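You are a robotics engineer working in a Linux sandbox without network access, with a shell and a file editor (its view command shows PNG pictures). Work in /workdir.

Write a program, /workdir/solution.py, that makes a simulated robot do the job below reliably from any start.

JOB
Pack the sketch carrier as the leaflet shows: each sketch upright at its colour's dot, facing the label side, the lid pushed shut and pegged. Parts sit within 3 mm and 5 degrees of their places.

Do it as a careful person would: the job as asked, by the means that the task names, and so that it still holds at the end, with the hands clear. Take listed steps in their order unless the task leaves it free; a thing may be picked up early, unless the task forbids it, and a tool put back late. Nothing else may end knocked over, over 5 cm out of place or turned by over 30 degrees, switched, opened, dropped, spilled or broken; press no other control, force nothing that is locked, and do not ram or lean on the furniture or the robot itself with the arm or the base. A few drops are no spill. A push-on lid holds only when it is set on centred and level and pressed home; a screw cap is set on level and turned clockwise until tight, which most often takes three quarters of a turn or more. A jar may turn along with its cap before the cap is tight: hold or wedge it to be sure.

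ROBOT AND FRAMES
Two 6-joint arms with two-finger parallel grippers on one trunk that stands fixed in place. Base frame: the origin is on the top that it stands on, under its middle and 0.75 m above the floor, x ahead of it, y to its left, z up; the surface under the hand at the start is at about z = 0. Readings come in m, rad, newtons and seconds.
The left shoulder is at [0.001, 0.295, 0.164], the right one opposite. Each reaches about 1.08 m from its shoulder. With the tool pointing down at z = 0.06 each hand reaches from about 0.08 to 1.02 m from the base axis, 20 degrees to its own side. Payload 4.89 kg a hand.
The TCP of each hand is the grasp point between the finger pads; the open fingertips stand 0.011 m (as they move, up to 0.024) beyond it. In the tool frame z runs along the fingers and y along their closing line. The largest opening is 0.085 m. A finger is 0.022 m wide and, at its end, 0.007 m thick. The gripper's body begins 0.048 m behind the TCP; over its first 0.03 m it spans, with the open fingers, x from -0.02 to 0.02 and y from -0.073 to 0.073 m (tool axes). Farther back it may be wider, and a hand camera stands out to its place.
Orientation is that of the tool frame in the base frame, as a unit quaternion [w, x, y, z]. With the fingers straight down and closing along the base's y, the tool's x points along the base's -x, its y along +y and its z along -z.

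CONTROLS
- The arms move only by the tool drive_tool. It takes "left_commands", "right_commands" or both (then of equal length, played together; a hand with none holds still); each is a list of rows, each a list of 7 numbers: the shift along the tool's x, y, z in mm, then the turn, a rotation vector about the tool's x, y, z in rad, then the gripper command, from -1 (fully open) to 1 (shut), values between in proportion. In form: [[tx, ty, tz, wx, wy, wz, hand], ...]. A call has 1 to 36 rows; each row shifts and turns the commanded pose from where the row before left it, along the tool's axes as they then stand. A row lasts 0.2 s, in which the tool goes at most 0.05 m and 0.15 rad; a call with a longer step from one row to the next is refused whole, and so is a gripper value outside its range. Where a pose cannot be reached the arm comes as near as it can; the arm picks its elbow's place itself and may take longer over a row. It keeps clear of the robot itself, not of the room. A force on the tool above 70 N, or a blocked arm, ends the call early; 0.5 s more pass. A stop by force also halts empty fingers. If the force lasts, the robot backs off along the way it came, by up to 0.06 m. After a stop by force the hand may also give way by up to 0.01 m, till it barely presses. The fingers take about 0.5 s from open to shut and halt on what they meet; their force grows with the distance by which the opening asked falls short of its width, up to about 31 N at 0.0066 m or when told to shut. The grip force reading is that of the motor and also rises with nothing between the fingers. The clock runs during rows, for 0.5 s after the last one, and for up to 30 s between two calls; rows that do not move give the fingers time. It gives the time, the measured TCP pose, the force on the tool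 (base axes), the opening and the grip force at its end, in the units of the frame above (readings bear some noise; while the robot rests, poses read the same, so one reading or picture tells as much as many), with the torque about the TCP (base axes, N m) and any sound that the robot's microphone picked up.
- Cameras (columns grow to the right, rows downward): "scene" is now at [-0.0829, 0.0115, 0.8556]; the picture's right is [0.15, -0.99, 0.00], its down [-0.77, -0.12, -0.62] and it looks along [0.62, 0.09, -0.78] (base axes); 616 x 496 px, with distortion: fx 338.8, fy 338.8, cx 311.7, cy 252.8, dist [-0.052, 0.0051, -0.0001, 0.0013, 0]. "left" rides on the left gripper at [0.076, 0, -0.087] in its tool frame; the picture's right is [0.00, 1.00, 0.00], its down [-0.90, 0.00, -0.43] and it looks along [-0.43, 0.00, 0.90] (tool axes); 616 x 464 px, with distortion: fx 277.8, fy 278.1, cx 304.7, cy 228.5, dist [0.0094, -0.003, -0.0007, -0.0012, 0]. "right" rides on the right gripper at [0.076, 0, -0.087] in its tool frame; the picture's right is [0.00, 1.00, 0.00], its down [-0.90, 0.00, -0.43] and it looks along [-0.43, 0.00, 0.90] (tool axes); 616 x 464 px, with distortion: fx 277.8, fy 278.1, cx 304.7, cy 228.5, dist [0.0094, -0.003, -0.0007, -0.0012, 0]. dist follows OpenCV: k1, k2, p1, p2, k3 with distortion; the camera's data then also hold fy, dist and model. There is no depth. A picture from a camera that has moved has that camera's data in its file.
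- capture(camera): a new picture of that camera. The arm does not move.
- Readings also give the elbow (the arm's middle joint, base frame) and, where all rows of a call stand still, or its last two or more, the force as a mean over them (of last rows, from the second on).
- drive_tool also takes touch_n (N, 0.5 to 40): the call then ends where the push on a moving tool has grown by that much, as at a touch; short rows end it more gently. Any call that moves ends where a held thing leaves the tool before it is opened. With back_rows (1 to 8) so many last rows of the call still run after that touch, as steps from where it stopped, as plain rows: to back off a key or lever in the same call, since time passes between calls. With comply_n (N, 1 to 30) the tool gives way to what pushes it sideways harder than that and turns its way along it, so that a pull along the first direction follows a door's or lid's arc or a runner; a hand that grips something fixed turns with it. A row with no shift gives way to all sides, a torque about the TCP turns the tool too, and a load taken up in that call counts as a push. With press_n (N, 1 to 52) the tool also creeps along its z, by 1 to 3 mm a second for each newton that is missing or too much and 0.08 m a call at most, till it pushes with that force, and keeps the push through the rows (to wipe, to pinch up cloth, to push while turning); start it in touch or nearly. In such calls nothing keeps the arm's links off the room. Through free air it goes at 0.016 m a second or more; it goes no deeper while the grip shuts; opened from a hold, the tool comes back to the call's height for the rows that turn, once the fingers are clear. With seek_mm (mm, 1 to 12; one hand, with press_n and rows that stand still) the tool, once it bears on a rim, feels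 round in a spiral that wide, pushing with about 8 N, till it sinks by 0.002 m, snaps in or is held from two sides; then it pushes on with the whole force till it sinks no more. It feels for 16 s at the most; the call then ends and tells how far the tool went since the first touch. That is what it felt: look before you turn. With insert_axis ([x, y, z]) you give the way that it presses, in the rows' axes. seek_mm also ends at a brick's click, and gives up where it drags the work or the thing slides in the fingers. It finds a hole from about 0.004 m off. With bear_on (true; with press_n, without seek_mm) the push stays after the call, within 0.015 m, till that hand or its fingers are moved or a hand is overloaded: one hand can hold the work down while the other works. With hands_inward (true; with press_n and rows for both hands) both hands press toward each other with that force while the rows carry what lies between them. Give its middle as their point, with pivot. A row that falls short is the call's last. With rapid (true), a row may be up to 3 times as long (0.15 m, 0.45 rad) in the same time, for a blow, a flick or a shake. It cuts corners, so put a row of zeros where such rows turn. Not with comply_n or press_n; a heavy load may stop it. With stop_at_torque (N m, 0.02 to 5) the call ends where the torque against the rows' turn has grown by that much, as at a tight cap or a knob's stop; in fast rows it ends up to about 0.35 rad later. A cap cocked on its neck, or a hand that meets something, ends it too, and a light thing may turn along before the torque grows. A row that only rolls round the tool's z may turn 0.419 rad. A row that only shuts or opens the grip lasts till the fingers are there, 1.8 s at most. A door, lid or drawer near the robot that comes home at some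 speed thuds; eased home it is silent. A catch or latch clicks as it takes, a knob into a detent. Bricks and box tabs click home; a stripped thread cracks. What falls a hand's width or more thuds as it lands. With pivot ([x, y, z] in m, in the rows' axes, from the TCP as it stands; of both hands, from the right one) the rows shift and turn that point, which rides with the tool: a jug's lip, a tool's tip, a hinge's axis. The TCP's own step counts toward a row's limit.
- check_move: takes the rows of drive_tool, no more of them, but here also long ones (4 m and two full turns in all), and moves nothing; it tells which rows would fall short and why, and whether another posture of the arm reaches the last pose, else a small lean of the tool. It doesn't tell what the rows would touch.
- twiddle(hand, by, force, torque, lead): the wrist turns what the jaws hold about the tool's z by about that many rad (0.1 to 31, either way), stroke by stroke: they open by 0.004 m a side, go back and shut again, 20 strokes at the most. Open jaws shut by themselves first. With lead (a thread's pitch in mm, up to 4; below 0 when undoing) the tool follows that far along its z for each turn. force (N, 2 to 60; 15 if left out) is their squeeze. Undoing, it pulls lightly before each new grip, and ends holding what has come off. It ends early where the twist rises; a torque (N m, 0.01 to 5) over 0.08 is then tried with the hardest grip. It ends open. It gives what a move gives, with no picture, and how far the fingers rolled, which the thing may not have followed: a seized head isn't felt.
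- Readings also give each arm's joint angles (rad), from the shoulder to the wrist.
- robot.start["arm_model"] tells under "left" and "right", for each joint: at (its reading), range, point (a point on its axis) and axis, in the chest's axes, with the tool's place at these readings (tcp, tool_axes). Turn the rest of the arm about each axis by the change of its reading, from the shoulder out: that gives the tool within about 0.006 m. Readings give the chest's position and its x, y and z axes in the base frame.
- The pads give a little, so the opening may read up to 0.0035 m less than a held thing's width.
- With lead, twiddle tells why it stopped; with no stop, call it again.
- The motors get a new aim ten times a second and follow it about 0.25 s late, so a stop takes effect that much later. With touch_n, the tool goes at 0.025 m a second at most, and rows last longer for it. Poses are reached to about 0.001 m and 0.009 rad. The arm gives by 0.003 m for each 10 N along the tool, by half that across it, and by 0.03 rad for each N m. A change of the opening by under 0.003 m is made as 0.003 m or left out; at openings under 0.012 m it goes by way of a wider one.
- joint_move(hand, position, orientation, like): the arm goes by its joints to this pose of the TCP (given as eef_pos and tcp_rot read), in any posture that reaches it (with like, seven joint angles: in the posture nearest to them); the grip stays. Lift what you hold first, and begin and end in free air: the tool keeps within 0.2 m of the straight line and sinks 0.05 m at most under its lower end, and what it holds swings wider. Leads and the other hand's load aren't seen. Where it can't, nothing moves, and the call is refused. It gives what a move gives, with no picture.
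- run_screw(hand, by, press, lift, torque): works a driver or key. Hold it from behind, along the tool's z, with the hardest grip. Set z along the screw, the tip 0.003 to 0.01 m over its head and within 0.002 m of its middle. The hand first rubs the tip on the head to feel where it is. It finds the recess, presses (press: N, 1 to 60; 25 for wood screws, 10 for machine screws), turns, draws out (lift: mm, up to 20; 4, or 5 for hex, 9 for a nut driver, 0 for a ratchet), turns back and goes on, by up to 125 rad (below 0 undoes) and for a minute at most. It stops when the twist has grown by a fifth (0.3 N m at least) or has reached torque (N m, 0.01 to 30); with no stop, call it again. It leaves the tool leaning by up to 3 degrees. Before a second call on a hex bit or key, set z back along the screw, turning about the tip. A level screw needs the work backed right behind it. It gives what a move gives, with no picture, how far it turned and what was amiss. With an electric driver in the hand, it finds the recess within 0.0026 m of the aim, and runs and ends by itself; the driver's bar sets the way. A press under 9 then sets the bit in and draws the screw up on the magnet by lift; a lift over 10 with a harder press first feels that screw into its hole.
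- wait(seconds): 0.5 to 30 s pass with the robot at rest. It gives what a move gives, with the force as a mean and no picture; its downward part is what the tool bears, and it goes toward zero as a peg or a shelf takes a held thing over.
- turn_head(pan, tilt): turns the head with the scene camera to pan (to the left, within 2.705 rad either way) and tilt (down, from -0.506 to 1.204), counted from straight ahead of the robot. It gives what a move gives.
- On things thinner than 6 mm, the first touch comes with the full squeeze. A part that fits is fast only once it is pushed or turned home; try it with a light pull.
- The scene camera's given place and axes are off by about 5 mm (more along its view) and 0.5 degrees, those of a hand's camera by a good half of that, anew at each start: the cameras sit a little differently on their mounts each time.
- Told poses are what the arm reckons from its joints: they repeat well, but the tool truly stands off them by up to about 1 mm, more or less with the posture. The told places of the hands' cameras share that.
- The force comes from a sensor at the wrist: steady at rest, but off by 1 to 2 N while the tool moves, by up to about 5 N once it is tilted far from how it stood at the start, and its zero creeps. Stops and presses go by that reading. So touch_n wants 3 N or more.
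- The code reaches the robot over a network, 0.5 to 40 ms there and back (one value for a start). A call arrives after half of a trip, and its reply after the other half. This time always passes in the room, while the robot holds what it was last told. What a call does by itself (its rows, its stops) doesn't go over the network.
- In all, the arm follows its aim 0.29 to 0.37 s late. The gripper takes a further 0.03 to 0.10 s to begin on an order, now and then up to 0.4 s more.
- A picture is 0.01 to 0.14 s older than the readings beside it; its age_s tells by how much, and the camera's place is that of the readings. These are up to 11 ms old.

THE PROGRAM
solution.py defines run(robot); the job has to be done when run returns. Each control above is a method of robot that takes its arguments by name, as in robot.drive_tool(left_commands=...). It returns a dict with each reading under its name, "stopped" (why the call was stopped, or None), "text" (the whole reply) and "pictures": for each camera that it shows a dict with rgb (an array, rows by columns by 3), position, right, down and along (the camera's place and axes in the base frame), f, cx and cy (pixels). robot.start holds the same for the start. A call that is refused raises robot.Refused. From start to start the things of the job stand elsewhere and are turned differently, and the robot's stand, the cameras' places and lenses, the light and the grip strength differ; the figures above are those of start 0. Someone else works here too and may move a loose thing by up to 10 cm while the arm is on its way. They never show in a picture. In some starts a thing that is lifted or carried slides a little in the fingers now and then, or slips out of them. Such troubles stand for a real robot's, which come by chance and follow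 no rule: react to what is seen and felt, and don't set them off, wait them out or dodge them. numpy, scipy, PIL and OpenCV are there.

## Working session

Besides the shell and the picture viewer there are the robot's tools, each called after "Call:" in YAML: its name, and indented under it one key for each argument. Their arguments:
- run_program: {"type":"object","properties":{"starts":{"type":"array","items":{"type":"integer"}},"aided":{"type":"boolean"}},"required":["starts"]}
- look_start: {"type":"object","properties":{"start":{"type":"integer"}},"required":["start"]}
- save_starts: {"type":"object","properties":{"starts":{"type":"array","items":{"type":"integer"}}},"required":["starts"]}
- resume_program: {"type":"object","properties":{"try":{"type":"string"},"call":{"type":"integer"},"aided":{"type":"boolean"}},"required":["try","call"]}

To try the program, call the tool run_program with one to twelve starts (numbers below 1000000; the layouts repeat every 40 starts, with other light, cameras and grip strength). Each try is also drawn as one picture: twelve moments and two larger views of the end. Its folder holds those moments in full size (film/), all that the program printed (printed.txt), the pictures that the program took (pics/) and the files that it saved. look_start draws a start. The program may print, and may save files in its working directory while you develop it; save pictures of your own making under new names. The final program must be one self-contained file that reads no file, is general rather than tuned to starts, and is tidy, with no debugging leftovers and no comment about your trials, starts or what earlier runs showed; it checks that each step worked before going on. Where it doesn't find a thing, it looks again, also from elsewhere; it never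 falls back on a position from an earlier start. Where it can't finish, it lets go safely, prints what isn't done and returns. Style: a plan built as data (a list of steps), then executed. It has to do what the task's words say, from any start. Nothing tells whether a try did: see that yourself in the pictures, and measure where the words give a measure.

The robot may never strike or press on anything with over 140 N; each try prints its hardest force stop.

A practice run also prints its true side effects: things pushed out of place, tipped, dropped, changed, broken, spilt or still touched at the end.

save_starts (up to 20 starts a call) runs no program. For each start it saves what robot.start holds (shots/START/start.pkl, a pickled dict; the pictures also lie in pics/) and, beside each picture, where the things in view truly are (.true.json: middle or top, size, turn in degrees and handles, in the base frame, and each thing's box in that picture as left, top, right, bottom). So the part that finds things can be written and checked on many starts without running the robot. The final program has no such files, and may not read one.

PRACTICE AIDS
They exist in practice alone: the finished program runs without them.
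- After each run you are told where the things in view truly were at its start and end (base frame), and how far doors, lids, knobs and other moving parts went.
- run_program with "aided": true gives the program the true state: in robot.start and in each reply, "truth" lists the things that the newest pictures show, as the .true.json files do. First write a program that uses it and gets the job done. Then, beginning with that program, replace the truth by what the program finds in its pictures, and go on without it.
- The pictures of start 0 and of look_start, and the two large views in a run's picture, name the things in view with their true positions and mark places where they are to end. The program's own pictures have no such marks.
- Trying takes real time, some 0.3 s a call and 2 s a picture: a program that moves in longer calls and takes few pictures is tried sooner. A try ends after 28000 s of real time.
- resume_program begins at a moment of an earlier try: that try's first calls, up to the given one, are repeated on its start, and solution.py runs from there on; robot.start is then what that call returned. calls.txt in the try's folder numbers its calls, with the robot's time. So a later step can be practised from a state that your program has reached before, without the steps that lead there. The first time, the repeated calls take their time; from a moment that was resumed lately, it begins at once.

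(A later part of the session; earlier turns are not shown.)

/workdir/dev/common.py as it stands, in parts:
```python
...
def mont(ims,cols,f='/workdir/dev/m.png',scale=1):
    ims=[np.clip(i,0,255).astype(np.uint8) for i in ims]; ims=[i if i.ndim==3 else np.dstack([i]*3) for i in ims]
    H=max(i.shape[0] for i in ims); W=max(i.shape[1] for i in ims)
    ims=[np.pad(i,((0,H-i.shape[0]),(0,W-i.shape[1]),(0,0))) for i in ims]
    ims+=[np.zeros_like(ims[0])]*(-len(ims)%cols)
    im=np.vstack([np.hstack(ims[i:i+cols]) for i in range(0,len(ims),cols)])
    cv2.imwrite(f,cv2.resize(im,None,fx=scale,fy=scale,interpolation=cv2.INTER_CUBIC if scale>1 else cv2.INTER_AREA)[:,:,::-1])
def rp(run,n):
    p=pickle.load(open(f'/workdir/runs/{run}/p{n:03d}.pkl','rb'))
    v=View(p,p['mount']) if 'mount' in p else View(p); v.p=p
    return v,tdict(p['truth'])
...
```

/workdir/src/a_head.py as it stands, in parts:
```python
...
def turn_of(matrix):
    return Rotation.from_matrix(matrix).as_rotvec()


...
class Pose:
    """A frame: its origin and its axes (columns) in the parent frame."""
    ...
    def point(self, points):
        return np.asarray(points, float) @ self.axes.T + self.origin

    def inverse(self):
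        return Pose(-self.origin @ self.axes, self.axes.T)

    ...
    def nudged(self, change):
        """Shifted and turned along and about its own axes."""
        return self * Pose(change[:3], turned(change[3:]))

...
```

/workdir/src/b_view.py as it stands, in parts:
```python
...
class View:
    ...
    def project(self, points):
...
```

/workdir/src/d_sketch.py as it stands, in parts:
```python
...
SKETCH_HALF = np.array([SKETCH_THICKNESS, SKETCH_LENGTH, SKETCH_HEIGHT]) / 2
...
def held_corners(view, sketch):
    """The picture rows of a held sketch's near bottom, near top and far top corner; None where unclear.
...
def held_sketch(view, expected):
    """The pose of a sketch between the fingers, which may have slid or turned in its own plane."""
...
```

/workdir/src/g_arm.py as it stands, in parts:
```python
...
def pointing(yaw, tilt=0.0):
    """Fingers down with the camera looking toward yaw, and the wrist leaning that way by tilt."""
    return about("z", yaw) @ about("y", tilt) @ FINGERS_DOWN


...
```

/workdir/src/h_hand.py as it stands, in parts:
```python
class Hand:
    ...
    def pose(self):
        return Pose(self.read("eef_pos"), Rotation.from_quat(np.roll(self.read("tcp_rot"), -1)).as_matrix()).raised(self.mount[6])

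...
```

View /workdir/dev/m.png

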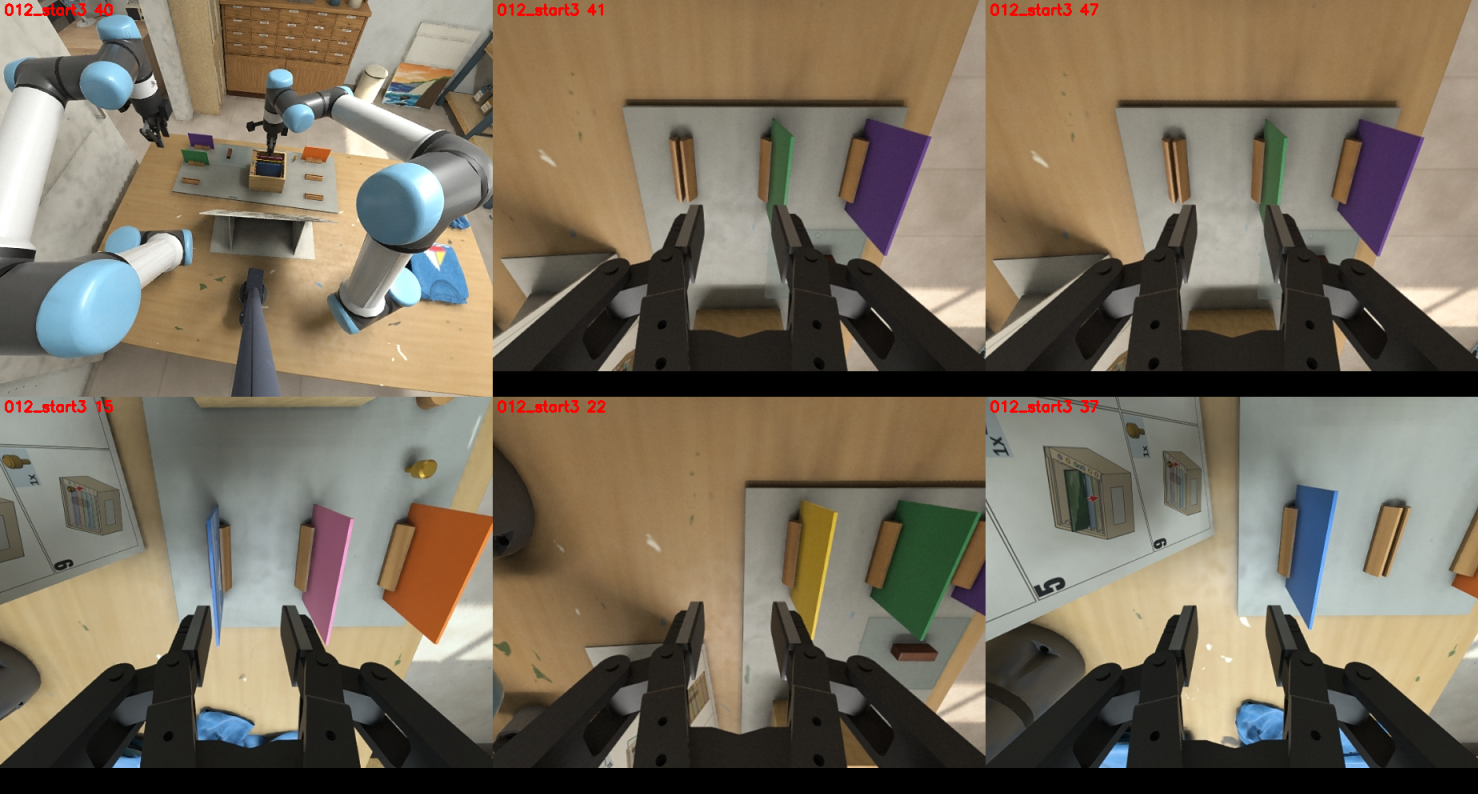

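```bash
cd /workdir/dev; grep -h -A3 "insert_sketch/watch_carrier/look" ../runs/012_start*/log.txt | grep "PIC\|held" | cut -c1-170 | sed 's/insert_sketch.watch_carrier.look//' ; cat > t_held2.py <<'E'
from common import *
ims=[]
for r,n in [('012_start3',16),('012_start3',17),('012_start3',18),('012_start3',23),('012_start0',16),('012_start5',16)]:
    v,T=rp(r,n); im=v.rgb[60:400,240:370].copy(); ims.append(im)
mont(ims,6,scale=2.3)
E
python3 t_held2.py
```

```text
   PIC 16 right  TRUTH pink [565. -11. 189.] y90.0 t0
      held_sketch [565.6 -10.6 189.8] y-0.3 t0.0,-0.2 d[-0.  -0.6  0.6] [ True  True  True]
   PIC 20 left  TRUTH pink [570.  -1.  62.] y90.0 t0; yellow [548.  -8. 207.] y90.0 t1; blue [ 452. -220.   56.] y90.0 t2; green [562. 355
      held_sketch [548.5  -8.1 208.6] y0.0 t0.2,0.9 d[-0.1  2.2 18.2] [ True  True  True]
   PIC 24 right  TRUTH blue [531. -11. 190.] y91.0 t0
      held_sketch [531.1 -11.  191. ] y0.6 t0.1,0.4 d[-0.  -0.1  1.1] [ True  True  True]
   PIC 28 left  TRUTH green [513. -13. 189.] y91.0 t0
      held_sketch [513.4 -12.5 189.8] y0.6 t0.1,-0.1 d[ 0.  -1.2  0.4] [ True  True  True]
   PIC 32 right  TRUTH orange [496. -12. 190.] y92.0 t0
      held_sketch [496.3 -11.8 190.1] y1.7 t0.0,0.3 d[ 0.  -0.2  0.9] [ True  True  True]
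   PIC 36 left  TRUTH purple [479. -13. 190.] y92.0 t0
      held_sketch [479.  -12.1 190.3] y1.6 t0.2,0.2 d[-0.  -0.   0.6] [ True  True  True]
   PIC 16 right  TRUTH pink [564. -11. 190.] y90.0 t0
      held_sketch [564.2  -5.3 196.4] y0.2 t0.1,4.1 d[-0.   4.1  6. ] [ True  True  True]
   PIC 17 right  TRUTH pink [565. -15. 184.] y90.0 t4
      held_sketch [565.  -15.  184.6] y0.4 t0.1,-4.1 d[ 0.  -5.5 -5.1] [ True  True  True]
   PIC 18 right  TRUTH pink [565. -10. 190.] y90.0 t0
      held_sketch [564.9  -2.3 198.2] y0.4 t0.0,5.7 d[-0.   6.9  7.9] [ True  True  True]
   PIC 19 right  TRUTH pink [565. -18. 183.] y91.0 t6
      held_sketch [564.8 -17.6 183.4] y0.6 t-0.4,-6.0 d[ 0.  -7.6 -7.1] [ True  True  True]
   PIC 23 left  TRUTH yellow [548. -10. 190.] y91.0 t0
      held_sketch [547.4 -11.6 190.9] y1.0 t0.3,-0.2 d[ 0.  -1.   0.4] [ True  True  True]
   PIC 38 right  TRUTH blue [530. -13. 189.] y91.0 t0
      held_sketch [530.5 -12.9 189.9] y1.1 t0.1,0.1 d[ 0.  -0.4  0.8] [ True  True  True]
   PIC 16 right  TRUTH pink [565. -10. 189.] y90.0 t0
      held_sketch [565.1 -10.1 190.2] y-0.4 t-0.2,0.5 d[ 0.  -0.   0.7] [ True  True  True]
   PIC 20 left  TRUTH yellow [549. -10. 190.] y90.0 t0
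      held_sketch [549.4 -10.  185.7] y0.2 t0.0,0.4 d[-0.   0.4 -4.3] [ True  True  True]
   PIC 28 right  TRUTH pink [574.  -1.  62.] y91.0 t0; yellow [553.  -1.  62.] y91.0 t0; blue [529.  -7. 209.] y90.0 t1; green [561. 355. 
      held_sketch [529.   -1.4 205.8] y0.5 t0.1,1.0 d[-0.1  9.2 16.4] [ True  True  True]
   PIC 29 right  TRUTH blue [534. -17. 193.] y91.0 t0
      held_sketch [534.6 -20.8 182.8] y1.0 t0.1,-2.6 d[ 0.2 -9.5 -7.5] [ True  True  True]
   PIC 30 right  TRUTH blue [534.  -7. 201.] y91.0 t3
      held_sketch [534.1   0.4 199.9] y0.6 t0.1,3.6 d[-0.1 11.2  9.9] [ True  True  True]
   PIC 31 right  TRUTH blue [534. -19. 191.] y91.0 t0
      held_sketch [534.2 -20.6 184.2] y1.1 t-0.3,-0.1 d[ 0.1 -9.1 -5.9] [ True  True  True]
   PIC 32 right  TRUTH blue [535. -10. 197.] y91.0 t0
      held_sketch [534.6   2.3 199.7] y0.6 t-0.3,2.3 d[-0.1 13.7  9.9] [ True  True  True]
   PIC 33 right  TRUTH blue [535. -23. 188.] y91.0 t2
      held_sketch [535.3 -29.9 176. ] y0.6 t0.2,-6.7 d[  0.2 -19.  -13.9] [ True  True  True]
   PIC 34 right  TRUTH blue [534.  -6. 202.] y91.0 t5
      held_sketch [534.4  -0.1 199.2] y1.0 t-0.1,3.8 d[-0.2 10.8  9.7] [ True  True  True]
   PIC 40 right  TRUTH pink [577.  -1.  62.] y91.0 t0; yellow [556.  -1.  62.] y91.0 t0; blue [535.  -4. 221.] y91.0 t1; green [562. 355. 
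      held_sketch [534.5  -1.  205.4] y0.6 t-0.0,0.7 d[-0.1 10.  15.7] [ True  True  True]
   PIC 41 right  TRUTH blue [538. -14. 206.] y91.0 t0
      held_sketch [537.6  -8.8 194.4] y1.1 t0.1,2.5 d[-0.1  2.3  4.2] [ True  True  True]
   PIC 42 right  TRUTH blue [537. -16. 202.] y91.0 t3
      held_sketch [537.1  -5.3 197.2] y1.0 t-0.3,5.4 d[-0.1  6.4  7.4] [ True  True  True]
   PIC 43 right  TRUTH blue [538. -22. 195.] y91.0 t8
   PIC 44 right  TRUTH 
   PIC 45 right  TRUTH blue [553. -22. 210.] y91.0 t8
      held_sketch [552.7 -29.3 190.6] y1.5 t-0.0,-10.3 d[  0.5 -18.1 -14. ] [ True  True  True]
   PIC 46 right  TRUTH blue [538.  -8. 211.] y91.0 t3
      held_sketch [537.7  -0.5 199.3] y1.0 t-0.1,4.0 d[-0.2 10.7  8.7] [ True  True  True]
   PIC 47 right  TRUTH blue [537. -18. 203.] y91.0 t1
      held_sketch [537.   -9.3 186.3] y1.3 t0.0,3.8 d[-0.   2.1 -3.7] [ True  True  True]
   PIC 48 right  TRUTH blue [537. -18. 207.] y91.0 t8
      held_sketch [537.2  -5.  197.8] y1.3 t0.1,5.9 d[-0.1  5.8  7.6] [ True  True  True]
   PIC 54 right  TRUTH blue [536. -10. 191.] y91.0 t0
      held_sketch [536.3 -10.  191.4] y1.1 t-0.1,0.1 d[-0.   0.2  1.4] [ True  True  True]
   PIC 58 left  TRUTH green [520. -12. 190.] y92.0 t0
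      held_sketch [519.9 -11.5 190.4] y1.9 t0.2,-0.3 d[-0.   0.3 -0.2] [ True  True  True]
   PIC 62 right  TRUTH orange [500. -12. 190.] y92.0 t0
      held_sketch [499.9 -12.  190.7] y2.1 t0.0,0.6 d[-0.   0.7  0.7] [ True  True  True]
   PIC 67 left  TRUTH purple [485. -15. 189.] y92.0 t0
      held_sketch [485.3 -14.4 189.4] y2.3 t0.2,0.2 d[ 0.  -0.3 -0.1] [ True  True  True]
```

View /workdir/dev/m.png

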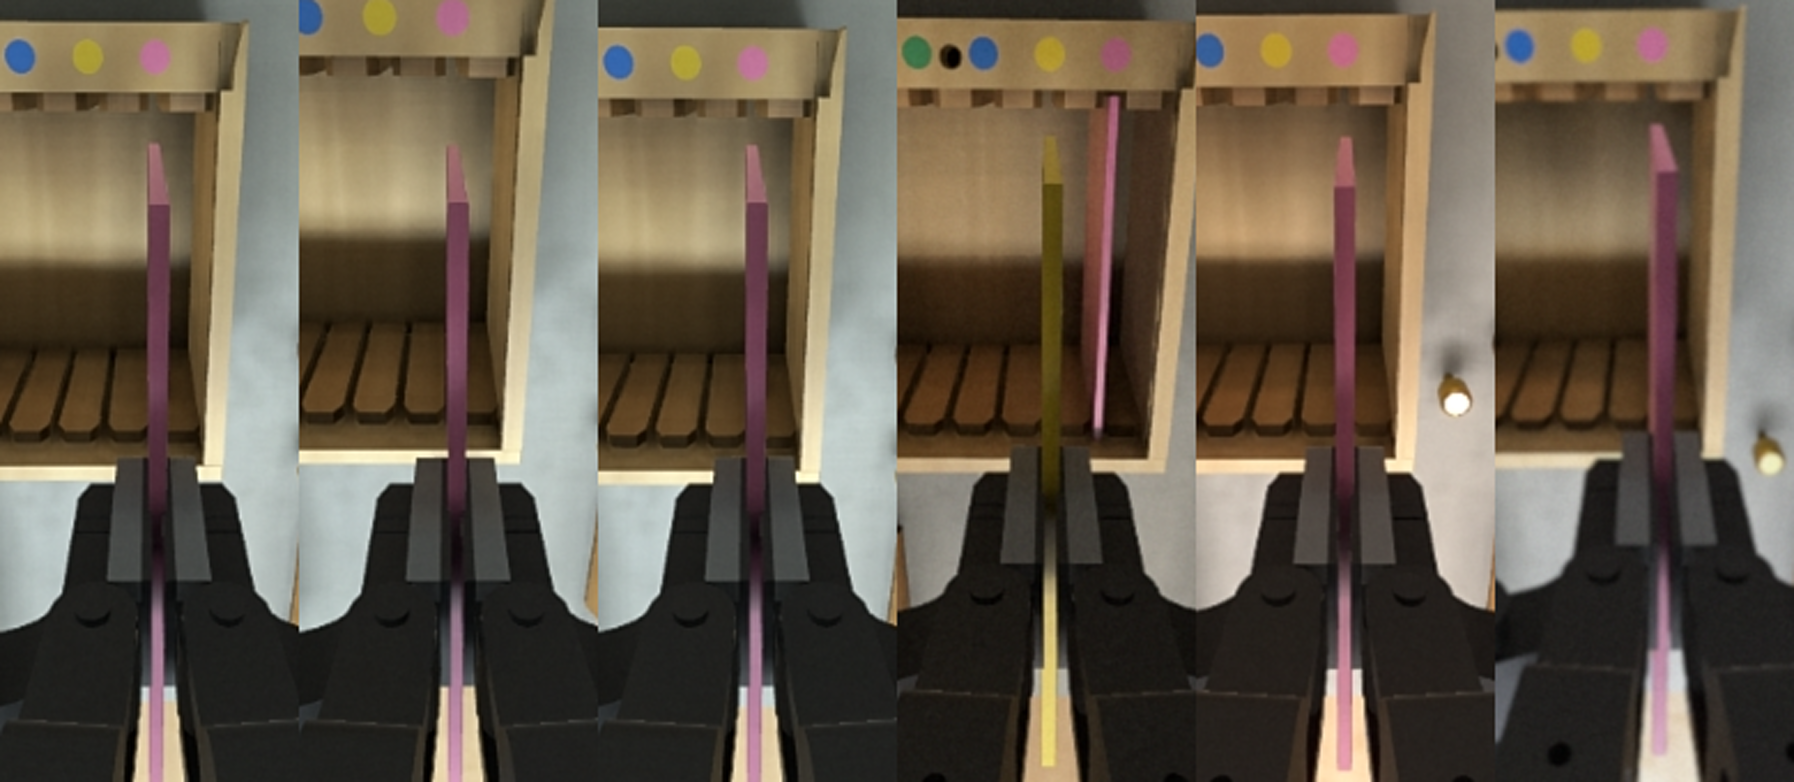

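```bash
cd /workdir/dev; cat > t_held2.py <<'E'
from common import *
ims=[]
for r,n in [('012_start3',16),('012_start3',17),('012_start3',18),('012_start3',38),('012_start0',24),('012_start0',28),('012_start0',32),('012_start0',36),('012_start5',20),('012_start5',54),('012_start5',58),('012_start5',62),('012_start5',67),('012_start5',30)]:
    v,T=rp(r,n); im=v.rgb[90:464,280:330].copy(); ims.append(im)
mont(ims,14,scale=2.6)
E
python3 t_held2.py
```

```text
(no output)
```

View /workdir/dev/m.png

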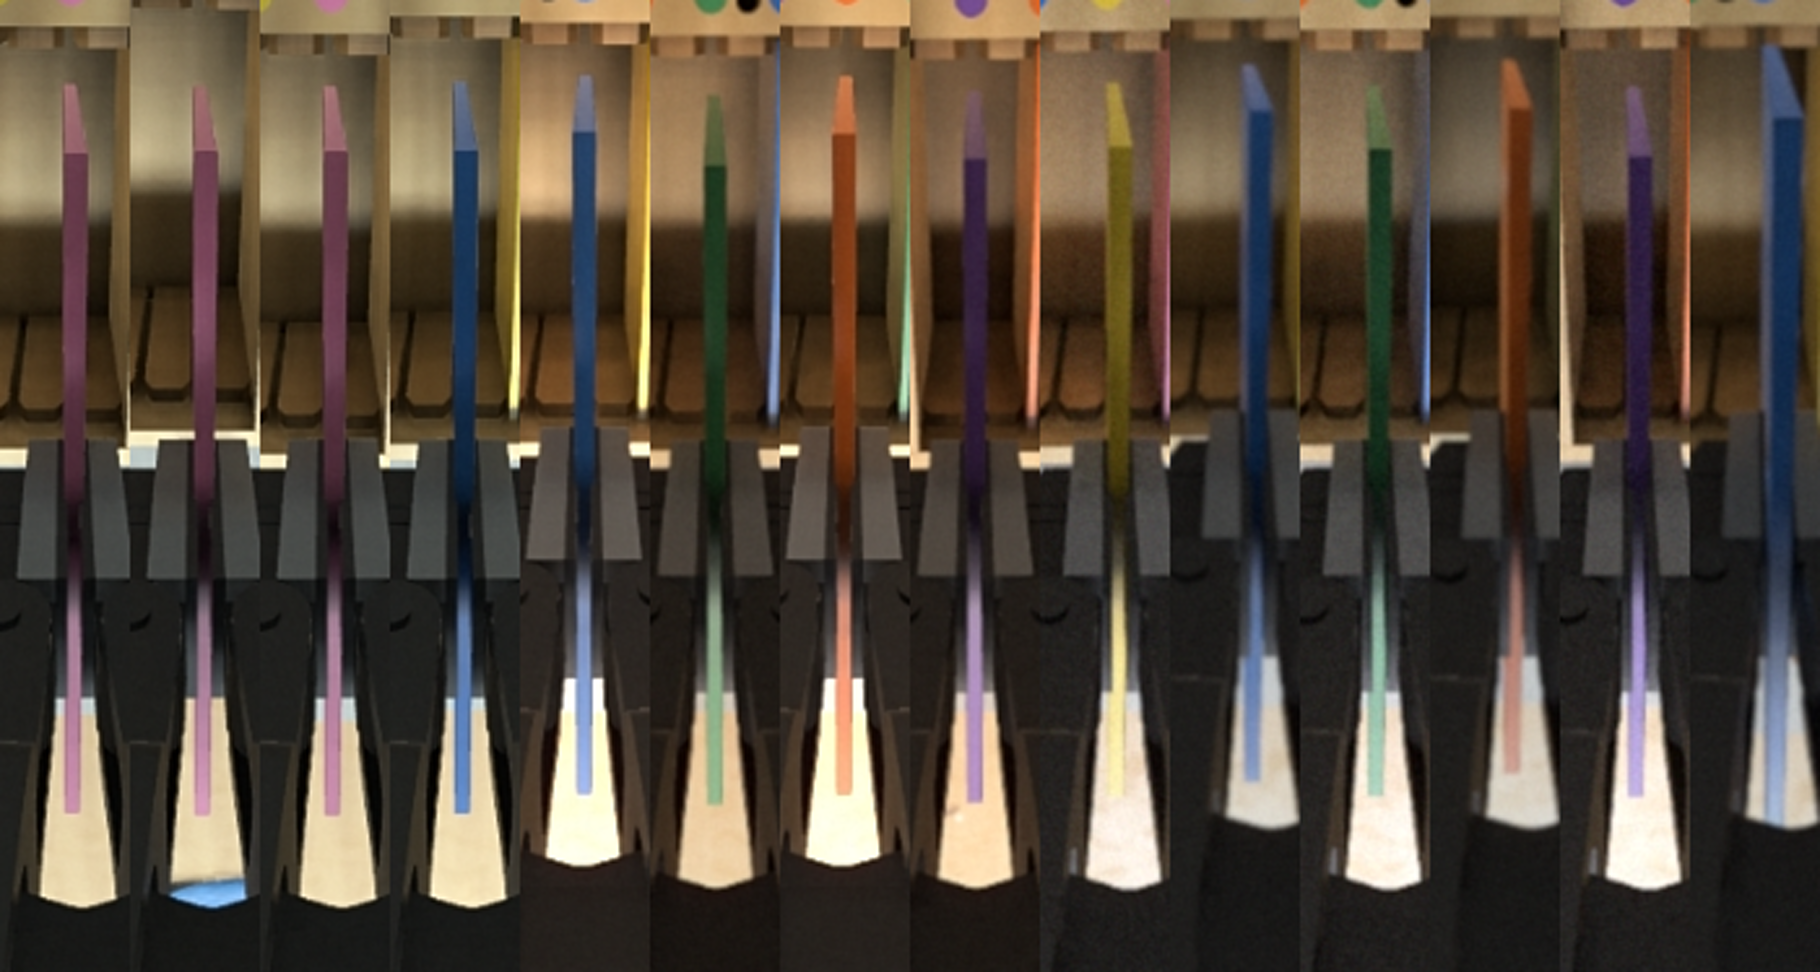

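```bash
cd /workdir/dev; cat > t_held3.py <<'E'
from common import *
GRIP=Pose([0,0,0.05],pointing(-90))
L=[('012_start3',n) for n in (16,17,18,19,23,38)]+[('012_start0',n) for n in (16,24,28,32,36)]+[('012_start5',n) for n in (16,20,54,58,62,67)]
for r,n in L:
    v,T=rp(r,n); tcp=Pose(*v.p['tcp']); e=tcp*GRIP.inverse()
    side=np.sign(e.inverse().point(v.pose.origin)[1])
    c=SKETCH_HALF*[[0,side,-1],[0,side,1],[0,-side,1]]
    rows=np.array([np.nan if x is None else x for x in held_corners(v,e)])
    p,_=held_sketch(v,e); d=e.inverse()*p
    print(r,n,v.project(e.point(c))[:,1],rows-v.project(e.point(c))[:,1], d.origin*1000, np.degrees(turn_of(d.axes)))
v,T=rp('012_start3',16); tcp=Pose(*v.p['tcp']); e=tcp*GRIP.inverse()
for ch in ([0,0.001,0,0,0,0],[0,0,0.001,0,0,0],[0,0,0,np.radians(1),0,0]):
    print(ch,v.project(e.nudged(np.array(ch)).point(c))[:,1]-v.project(e.point(c))[:,1])
E
python3 t_held3.py
```

```text
012_start3 16 [120.32 144.91 400.62] [-12.39   3.32   1.57] [0.   4.13 6.03] [ 4.07 -0.   -0.  ]
012_start3 17 [120.19 144.83 400.13] [-36.17   2.4    2.99] [ 0.   11.79 15.7 ] [9.46 0.   0.  ]
012_start3 18 [120.29 145.12 400.74] [-17.52   2.71   2.4 ] [-0.    5.96  8.45] [ 5.26  0.   -0.  ]
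012_start3 19 [120.45 145.42 400.23] [2.48 1.76 2.99] [ 0.   -0.96  0.59] [-0.54  0.   -0.  ]
012_start3 23 [116.57 136.57 390.67] [2.3  2.56 2.47] [ 0.   -1.03  0.43] [-0.33  0.   -0.  ]
012_start3 38 [120.57 144.94 400.56] [0.38 2.81 1.64] [ 0.   -0.39  0.78] [0.33 0.   0.  ]
012_start0 16 [117.9  138.8  393.04] [1.11 2.1  1.81] [ 0.   -0.58  0.56] [-0.02  0.   -0.  ]
012_start0 24 [118.11 138.97 393.  ] [0.12 1.1  2.05] [-0.   -0.08  1.09] [ 0.11 -0.   -0.  ]
012_start0 28 [123.9  149.19 396.7 ] [2.24 3.91 2.33] [ 0.   -1.22  0.4 ] [-0.05  0.   -0.  ]
012_start0 32 [118.66 139.61 393.39] [0.23 1.37 1.81] [ 0.   -0.16  0.92] [ 0.14 -0.    0.  ]
012_start0 36 [124.29 149.65 397.1 ] [-0.11  1.18  1.01] [-0.   -0.04  0.63] [ 0.23 -0.   -0.  ]
012_start5 16 [114.31 132.33 387.24] [-0.54  1.77  0.8 ] [ 0.   -0.01  0.69] [ 0.48  0.   -0.  ]
012_start5 20 [122.85 148.7  396.22] [-1.71 -2.72 -8.72] [ 0.    0.43 -4.29] [ 0.28 -0.   -0.  ]
012_start5 54 [114.07 132.5  387.57] [ 0.02 -0.47  2.5 ] [0.   0.17 1.38] [-0.14 -0.    0.  ]
012_start5 58 [123.   149.03 396.27] [-0.22 -2.14 -0.39] [ 0.    0.34 -0.17] [-0.32  0.   -0.  ]
012_start5 62 [113.86 131.93 387.11] [-1.71 -0.78 -0.06] [0.   0.69 0.67] [ 0.41 -0.    0.  ]
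012_start5 67 [122.68 148.29 396.11] [ 0.28  1.6  -0.09] [-0.   -0.32 -0.14] [0.21 0.   0.  ]
[0, 0.001, 0, 0, 0, 0] [-1.79 -3.36 -1.26]
[0, 0, 0.001, 0, 0, 0] [0.14 0.54 1.99]
[0, 0, 0, np.float64(0.017453292519943295), 0, 0] [-1.24  3.25 -1.18]
```

```bash
cd /workdir/dev; ls; cat t_held.py; ls ../runs/011_start1 | head -70
```

```text
aided1.py
aided1_run.py
build.py
cam.py
common.py
exp_rel.py
g1.py
g2.py
hook.py
lib0.py
lib1.py
m.png
m2.png
mont.py
mounts.pkl
show.py
strips.py
t_arm.py
t_arm2.py
t_arm3.py
t_cal.py
t_cal2.py
t_cal3.py
t_cal4.py
t_col.py
t_edge.py
t_held.py
t_held2.py
t_held3.py
t_lid0.py
t_lid1.py
t_lid2.py
t_lid3.py
t_peg0.py
t_peg1.py
t_peg2.py
t_peg3.py
t_sk.py
t_sk2.py
tab.py
exec(open('dev/common.py').read())
for r in RUNS:
    for i,n in enumerate(COLOURS):
        h=('right','left')[i%2]; v,T=pic(r,n+'_c',h)
        if n not in T: continue
        q=v.p['rot']; tcp=Pose(v.p['tcp'],Rotation.from_quat(q[1:]+q[:1]).as_matrix())
        exp=tcp*Pose([0,0,0.053],(about('z',-90)@FINGERS_DOWN).T)
        rows=held_corners(v,exp); p,seen=held_sketch(v,exp); d=exp.inverse()*p
        print(r,n.ljust(6),[None if x is None else round(float(x),1) for x in rows],'d',d.origin[1:]*1000,'tilt %.2f'%np.degrees(turn_of(d.axes)[0]),'true',(np.array(T[n]['centre'])-exp.origin)[1:]*1000,T[n]['tilt'])
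back_a.pkl
back_a.png
back_b.pkl
back_b.png
blue_a.pkl
blue_a.png
blue_c.pkl
blue_c.png
blue_lost.pkl
blue_lost.png
cal_left_0.pkl
cal_left_0.png
cal_left_1.pkl
cal_left_1.png
cal_left_2.pkl
cal_left_2.png
cal_left_3.pkl
cal_left_3.png
cal_left_4.pkl
cal_left_4.png
cal_left_5.pkl
cal_left_5.png
cal_left_6.pkl
cal_left_6.png
cal_right_0.pkl
cal_right_0.png
cal_right_1.pkl
cal_right_1.png
cal_right_2.pkl
cal_right_2.png
cal_right_3.pkl
cal_right_3.png
cal_right_4.pkl
cal_right_4.png
cal_right_5.pkl
cal_right_5.png
cal_right_6.pkl
cal_right_6.png
calls.txt
film
film.png
green_a.pkl
green_a.png
green_c.pkl
green_c.png
green_e.pkl
green_e.png
lid_0.pkl
lid_0.png
lid_a.pkl
lid_a.png
lid_b.pkl
lid_b.png
lid_c.pkl
lid_c.png
lid_d.pkl
lid_d.png
lid_e.pkl
lid_e.png
orange_a.pkl
orange_a.png
orange_c.pkl
orange_c.png
orange_e.pkl
orange_e.png
over.pkl
over.png
over_s.pkl
over_s.png
peg_0.pkl
```

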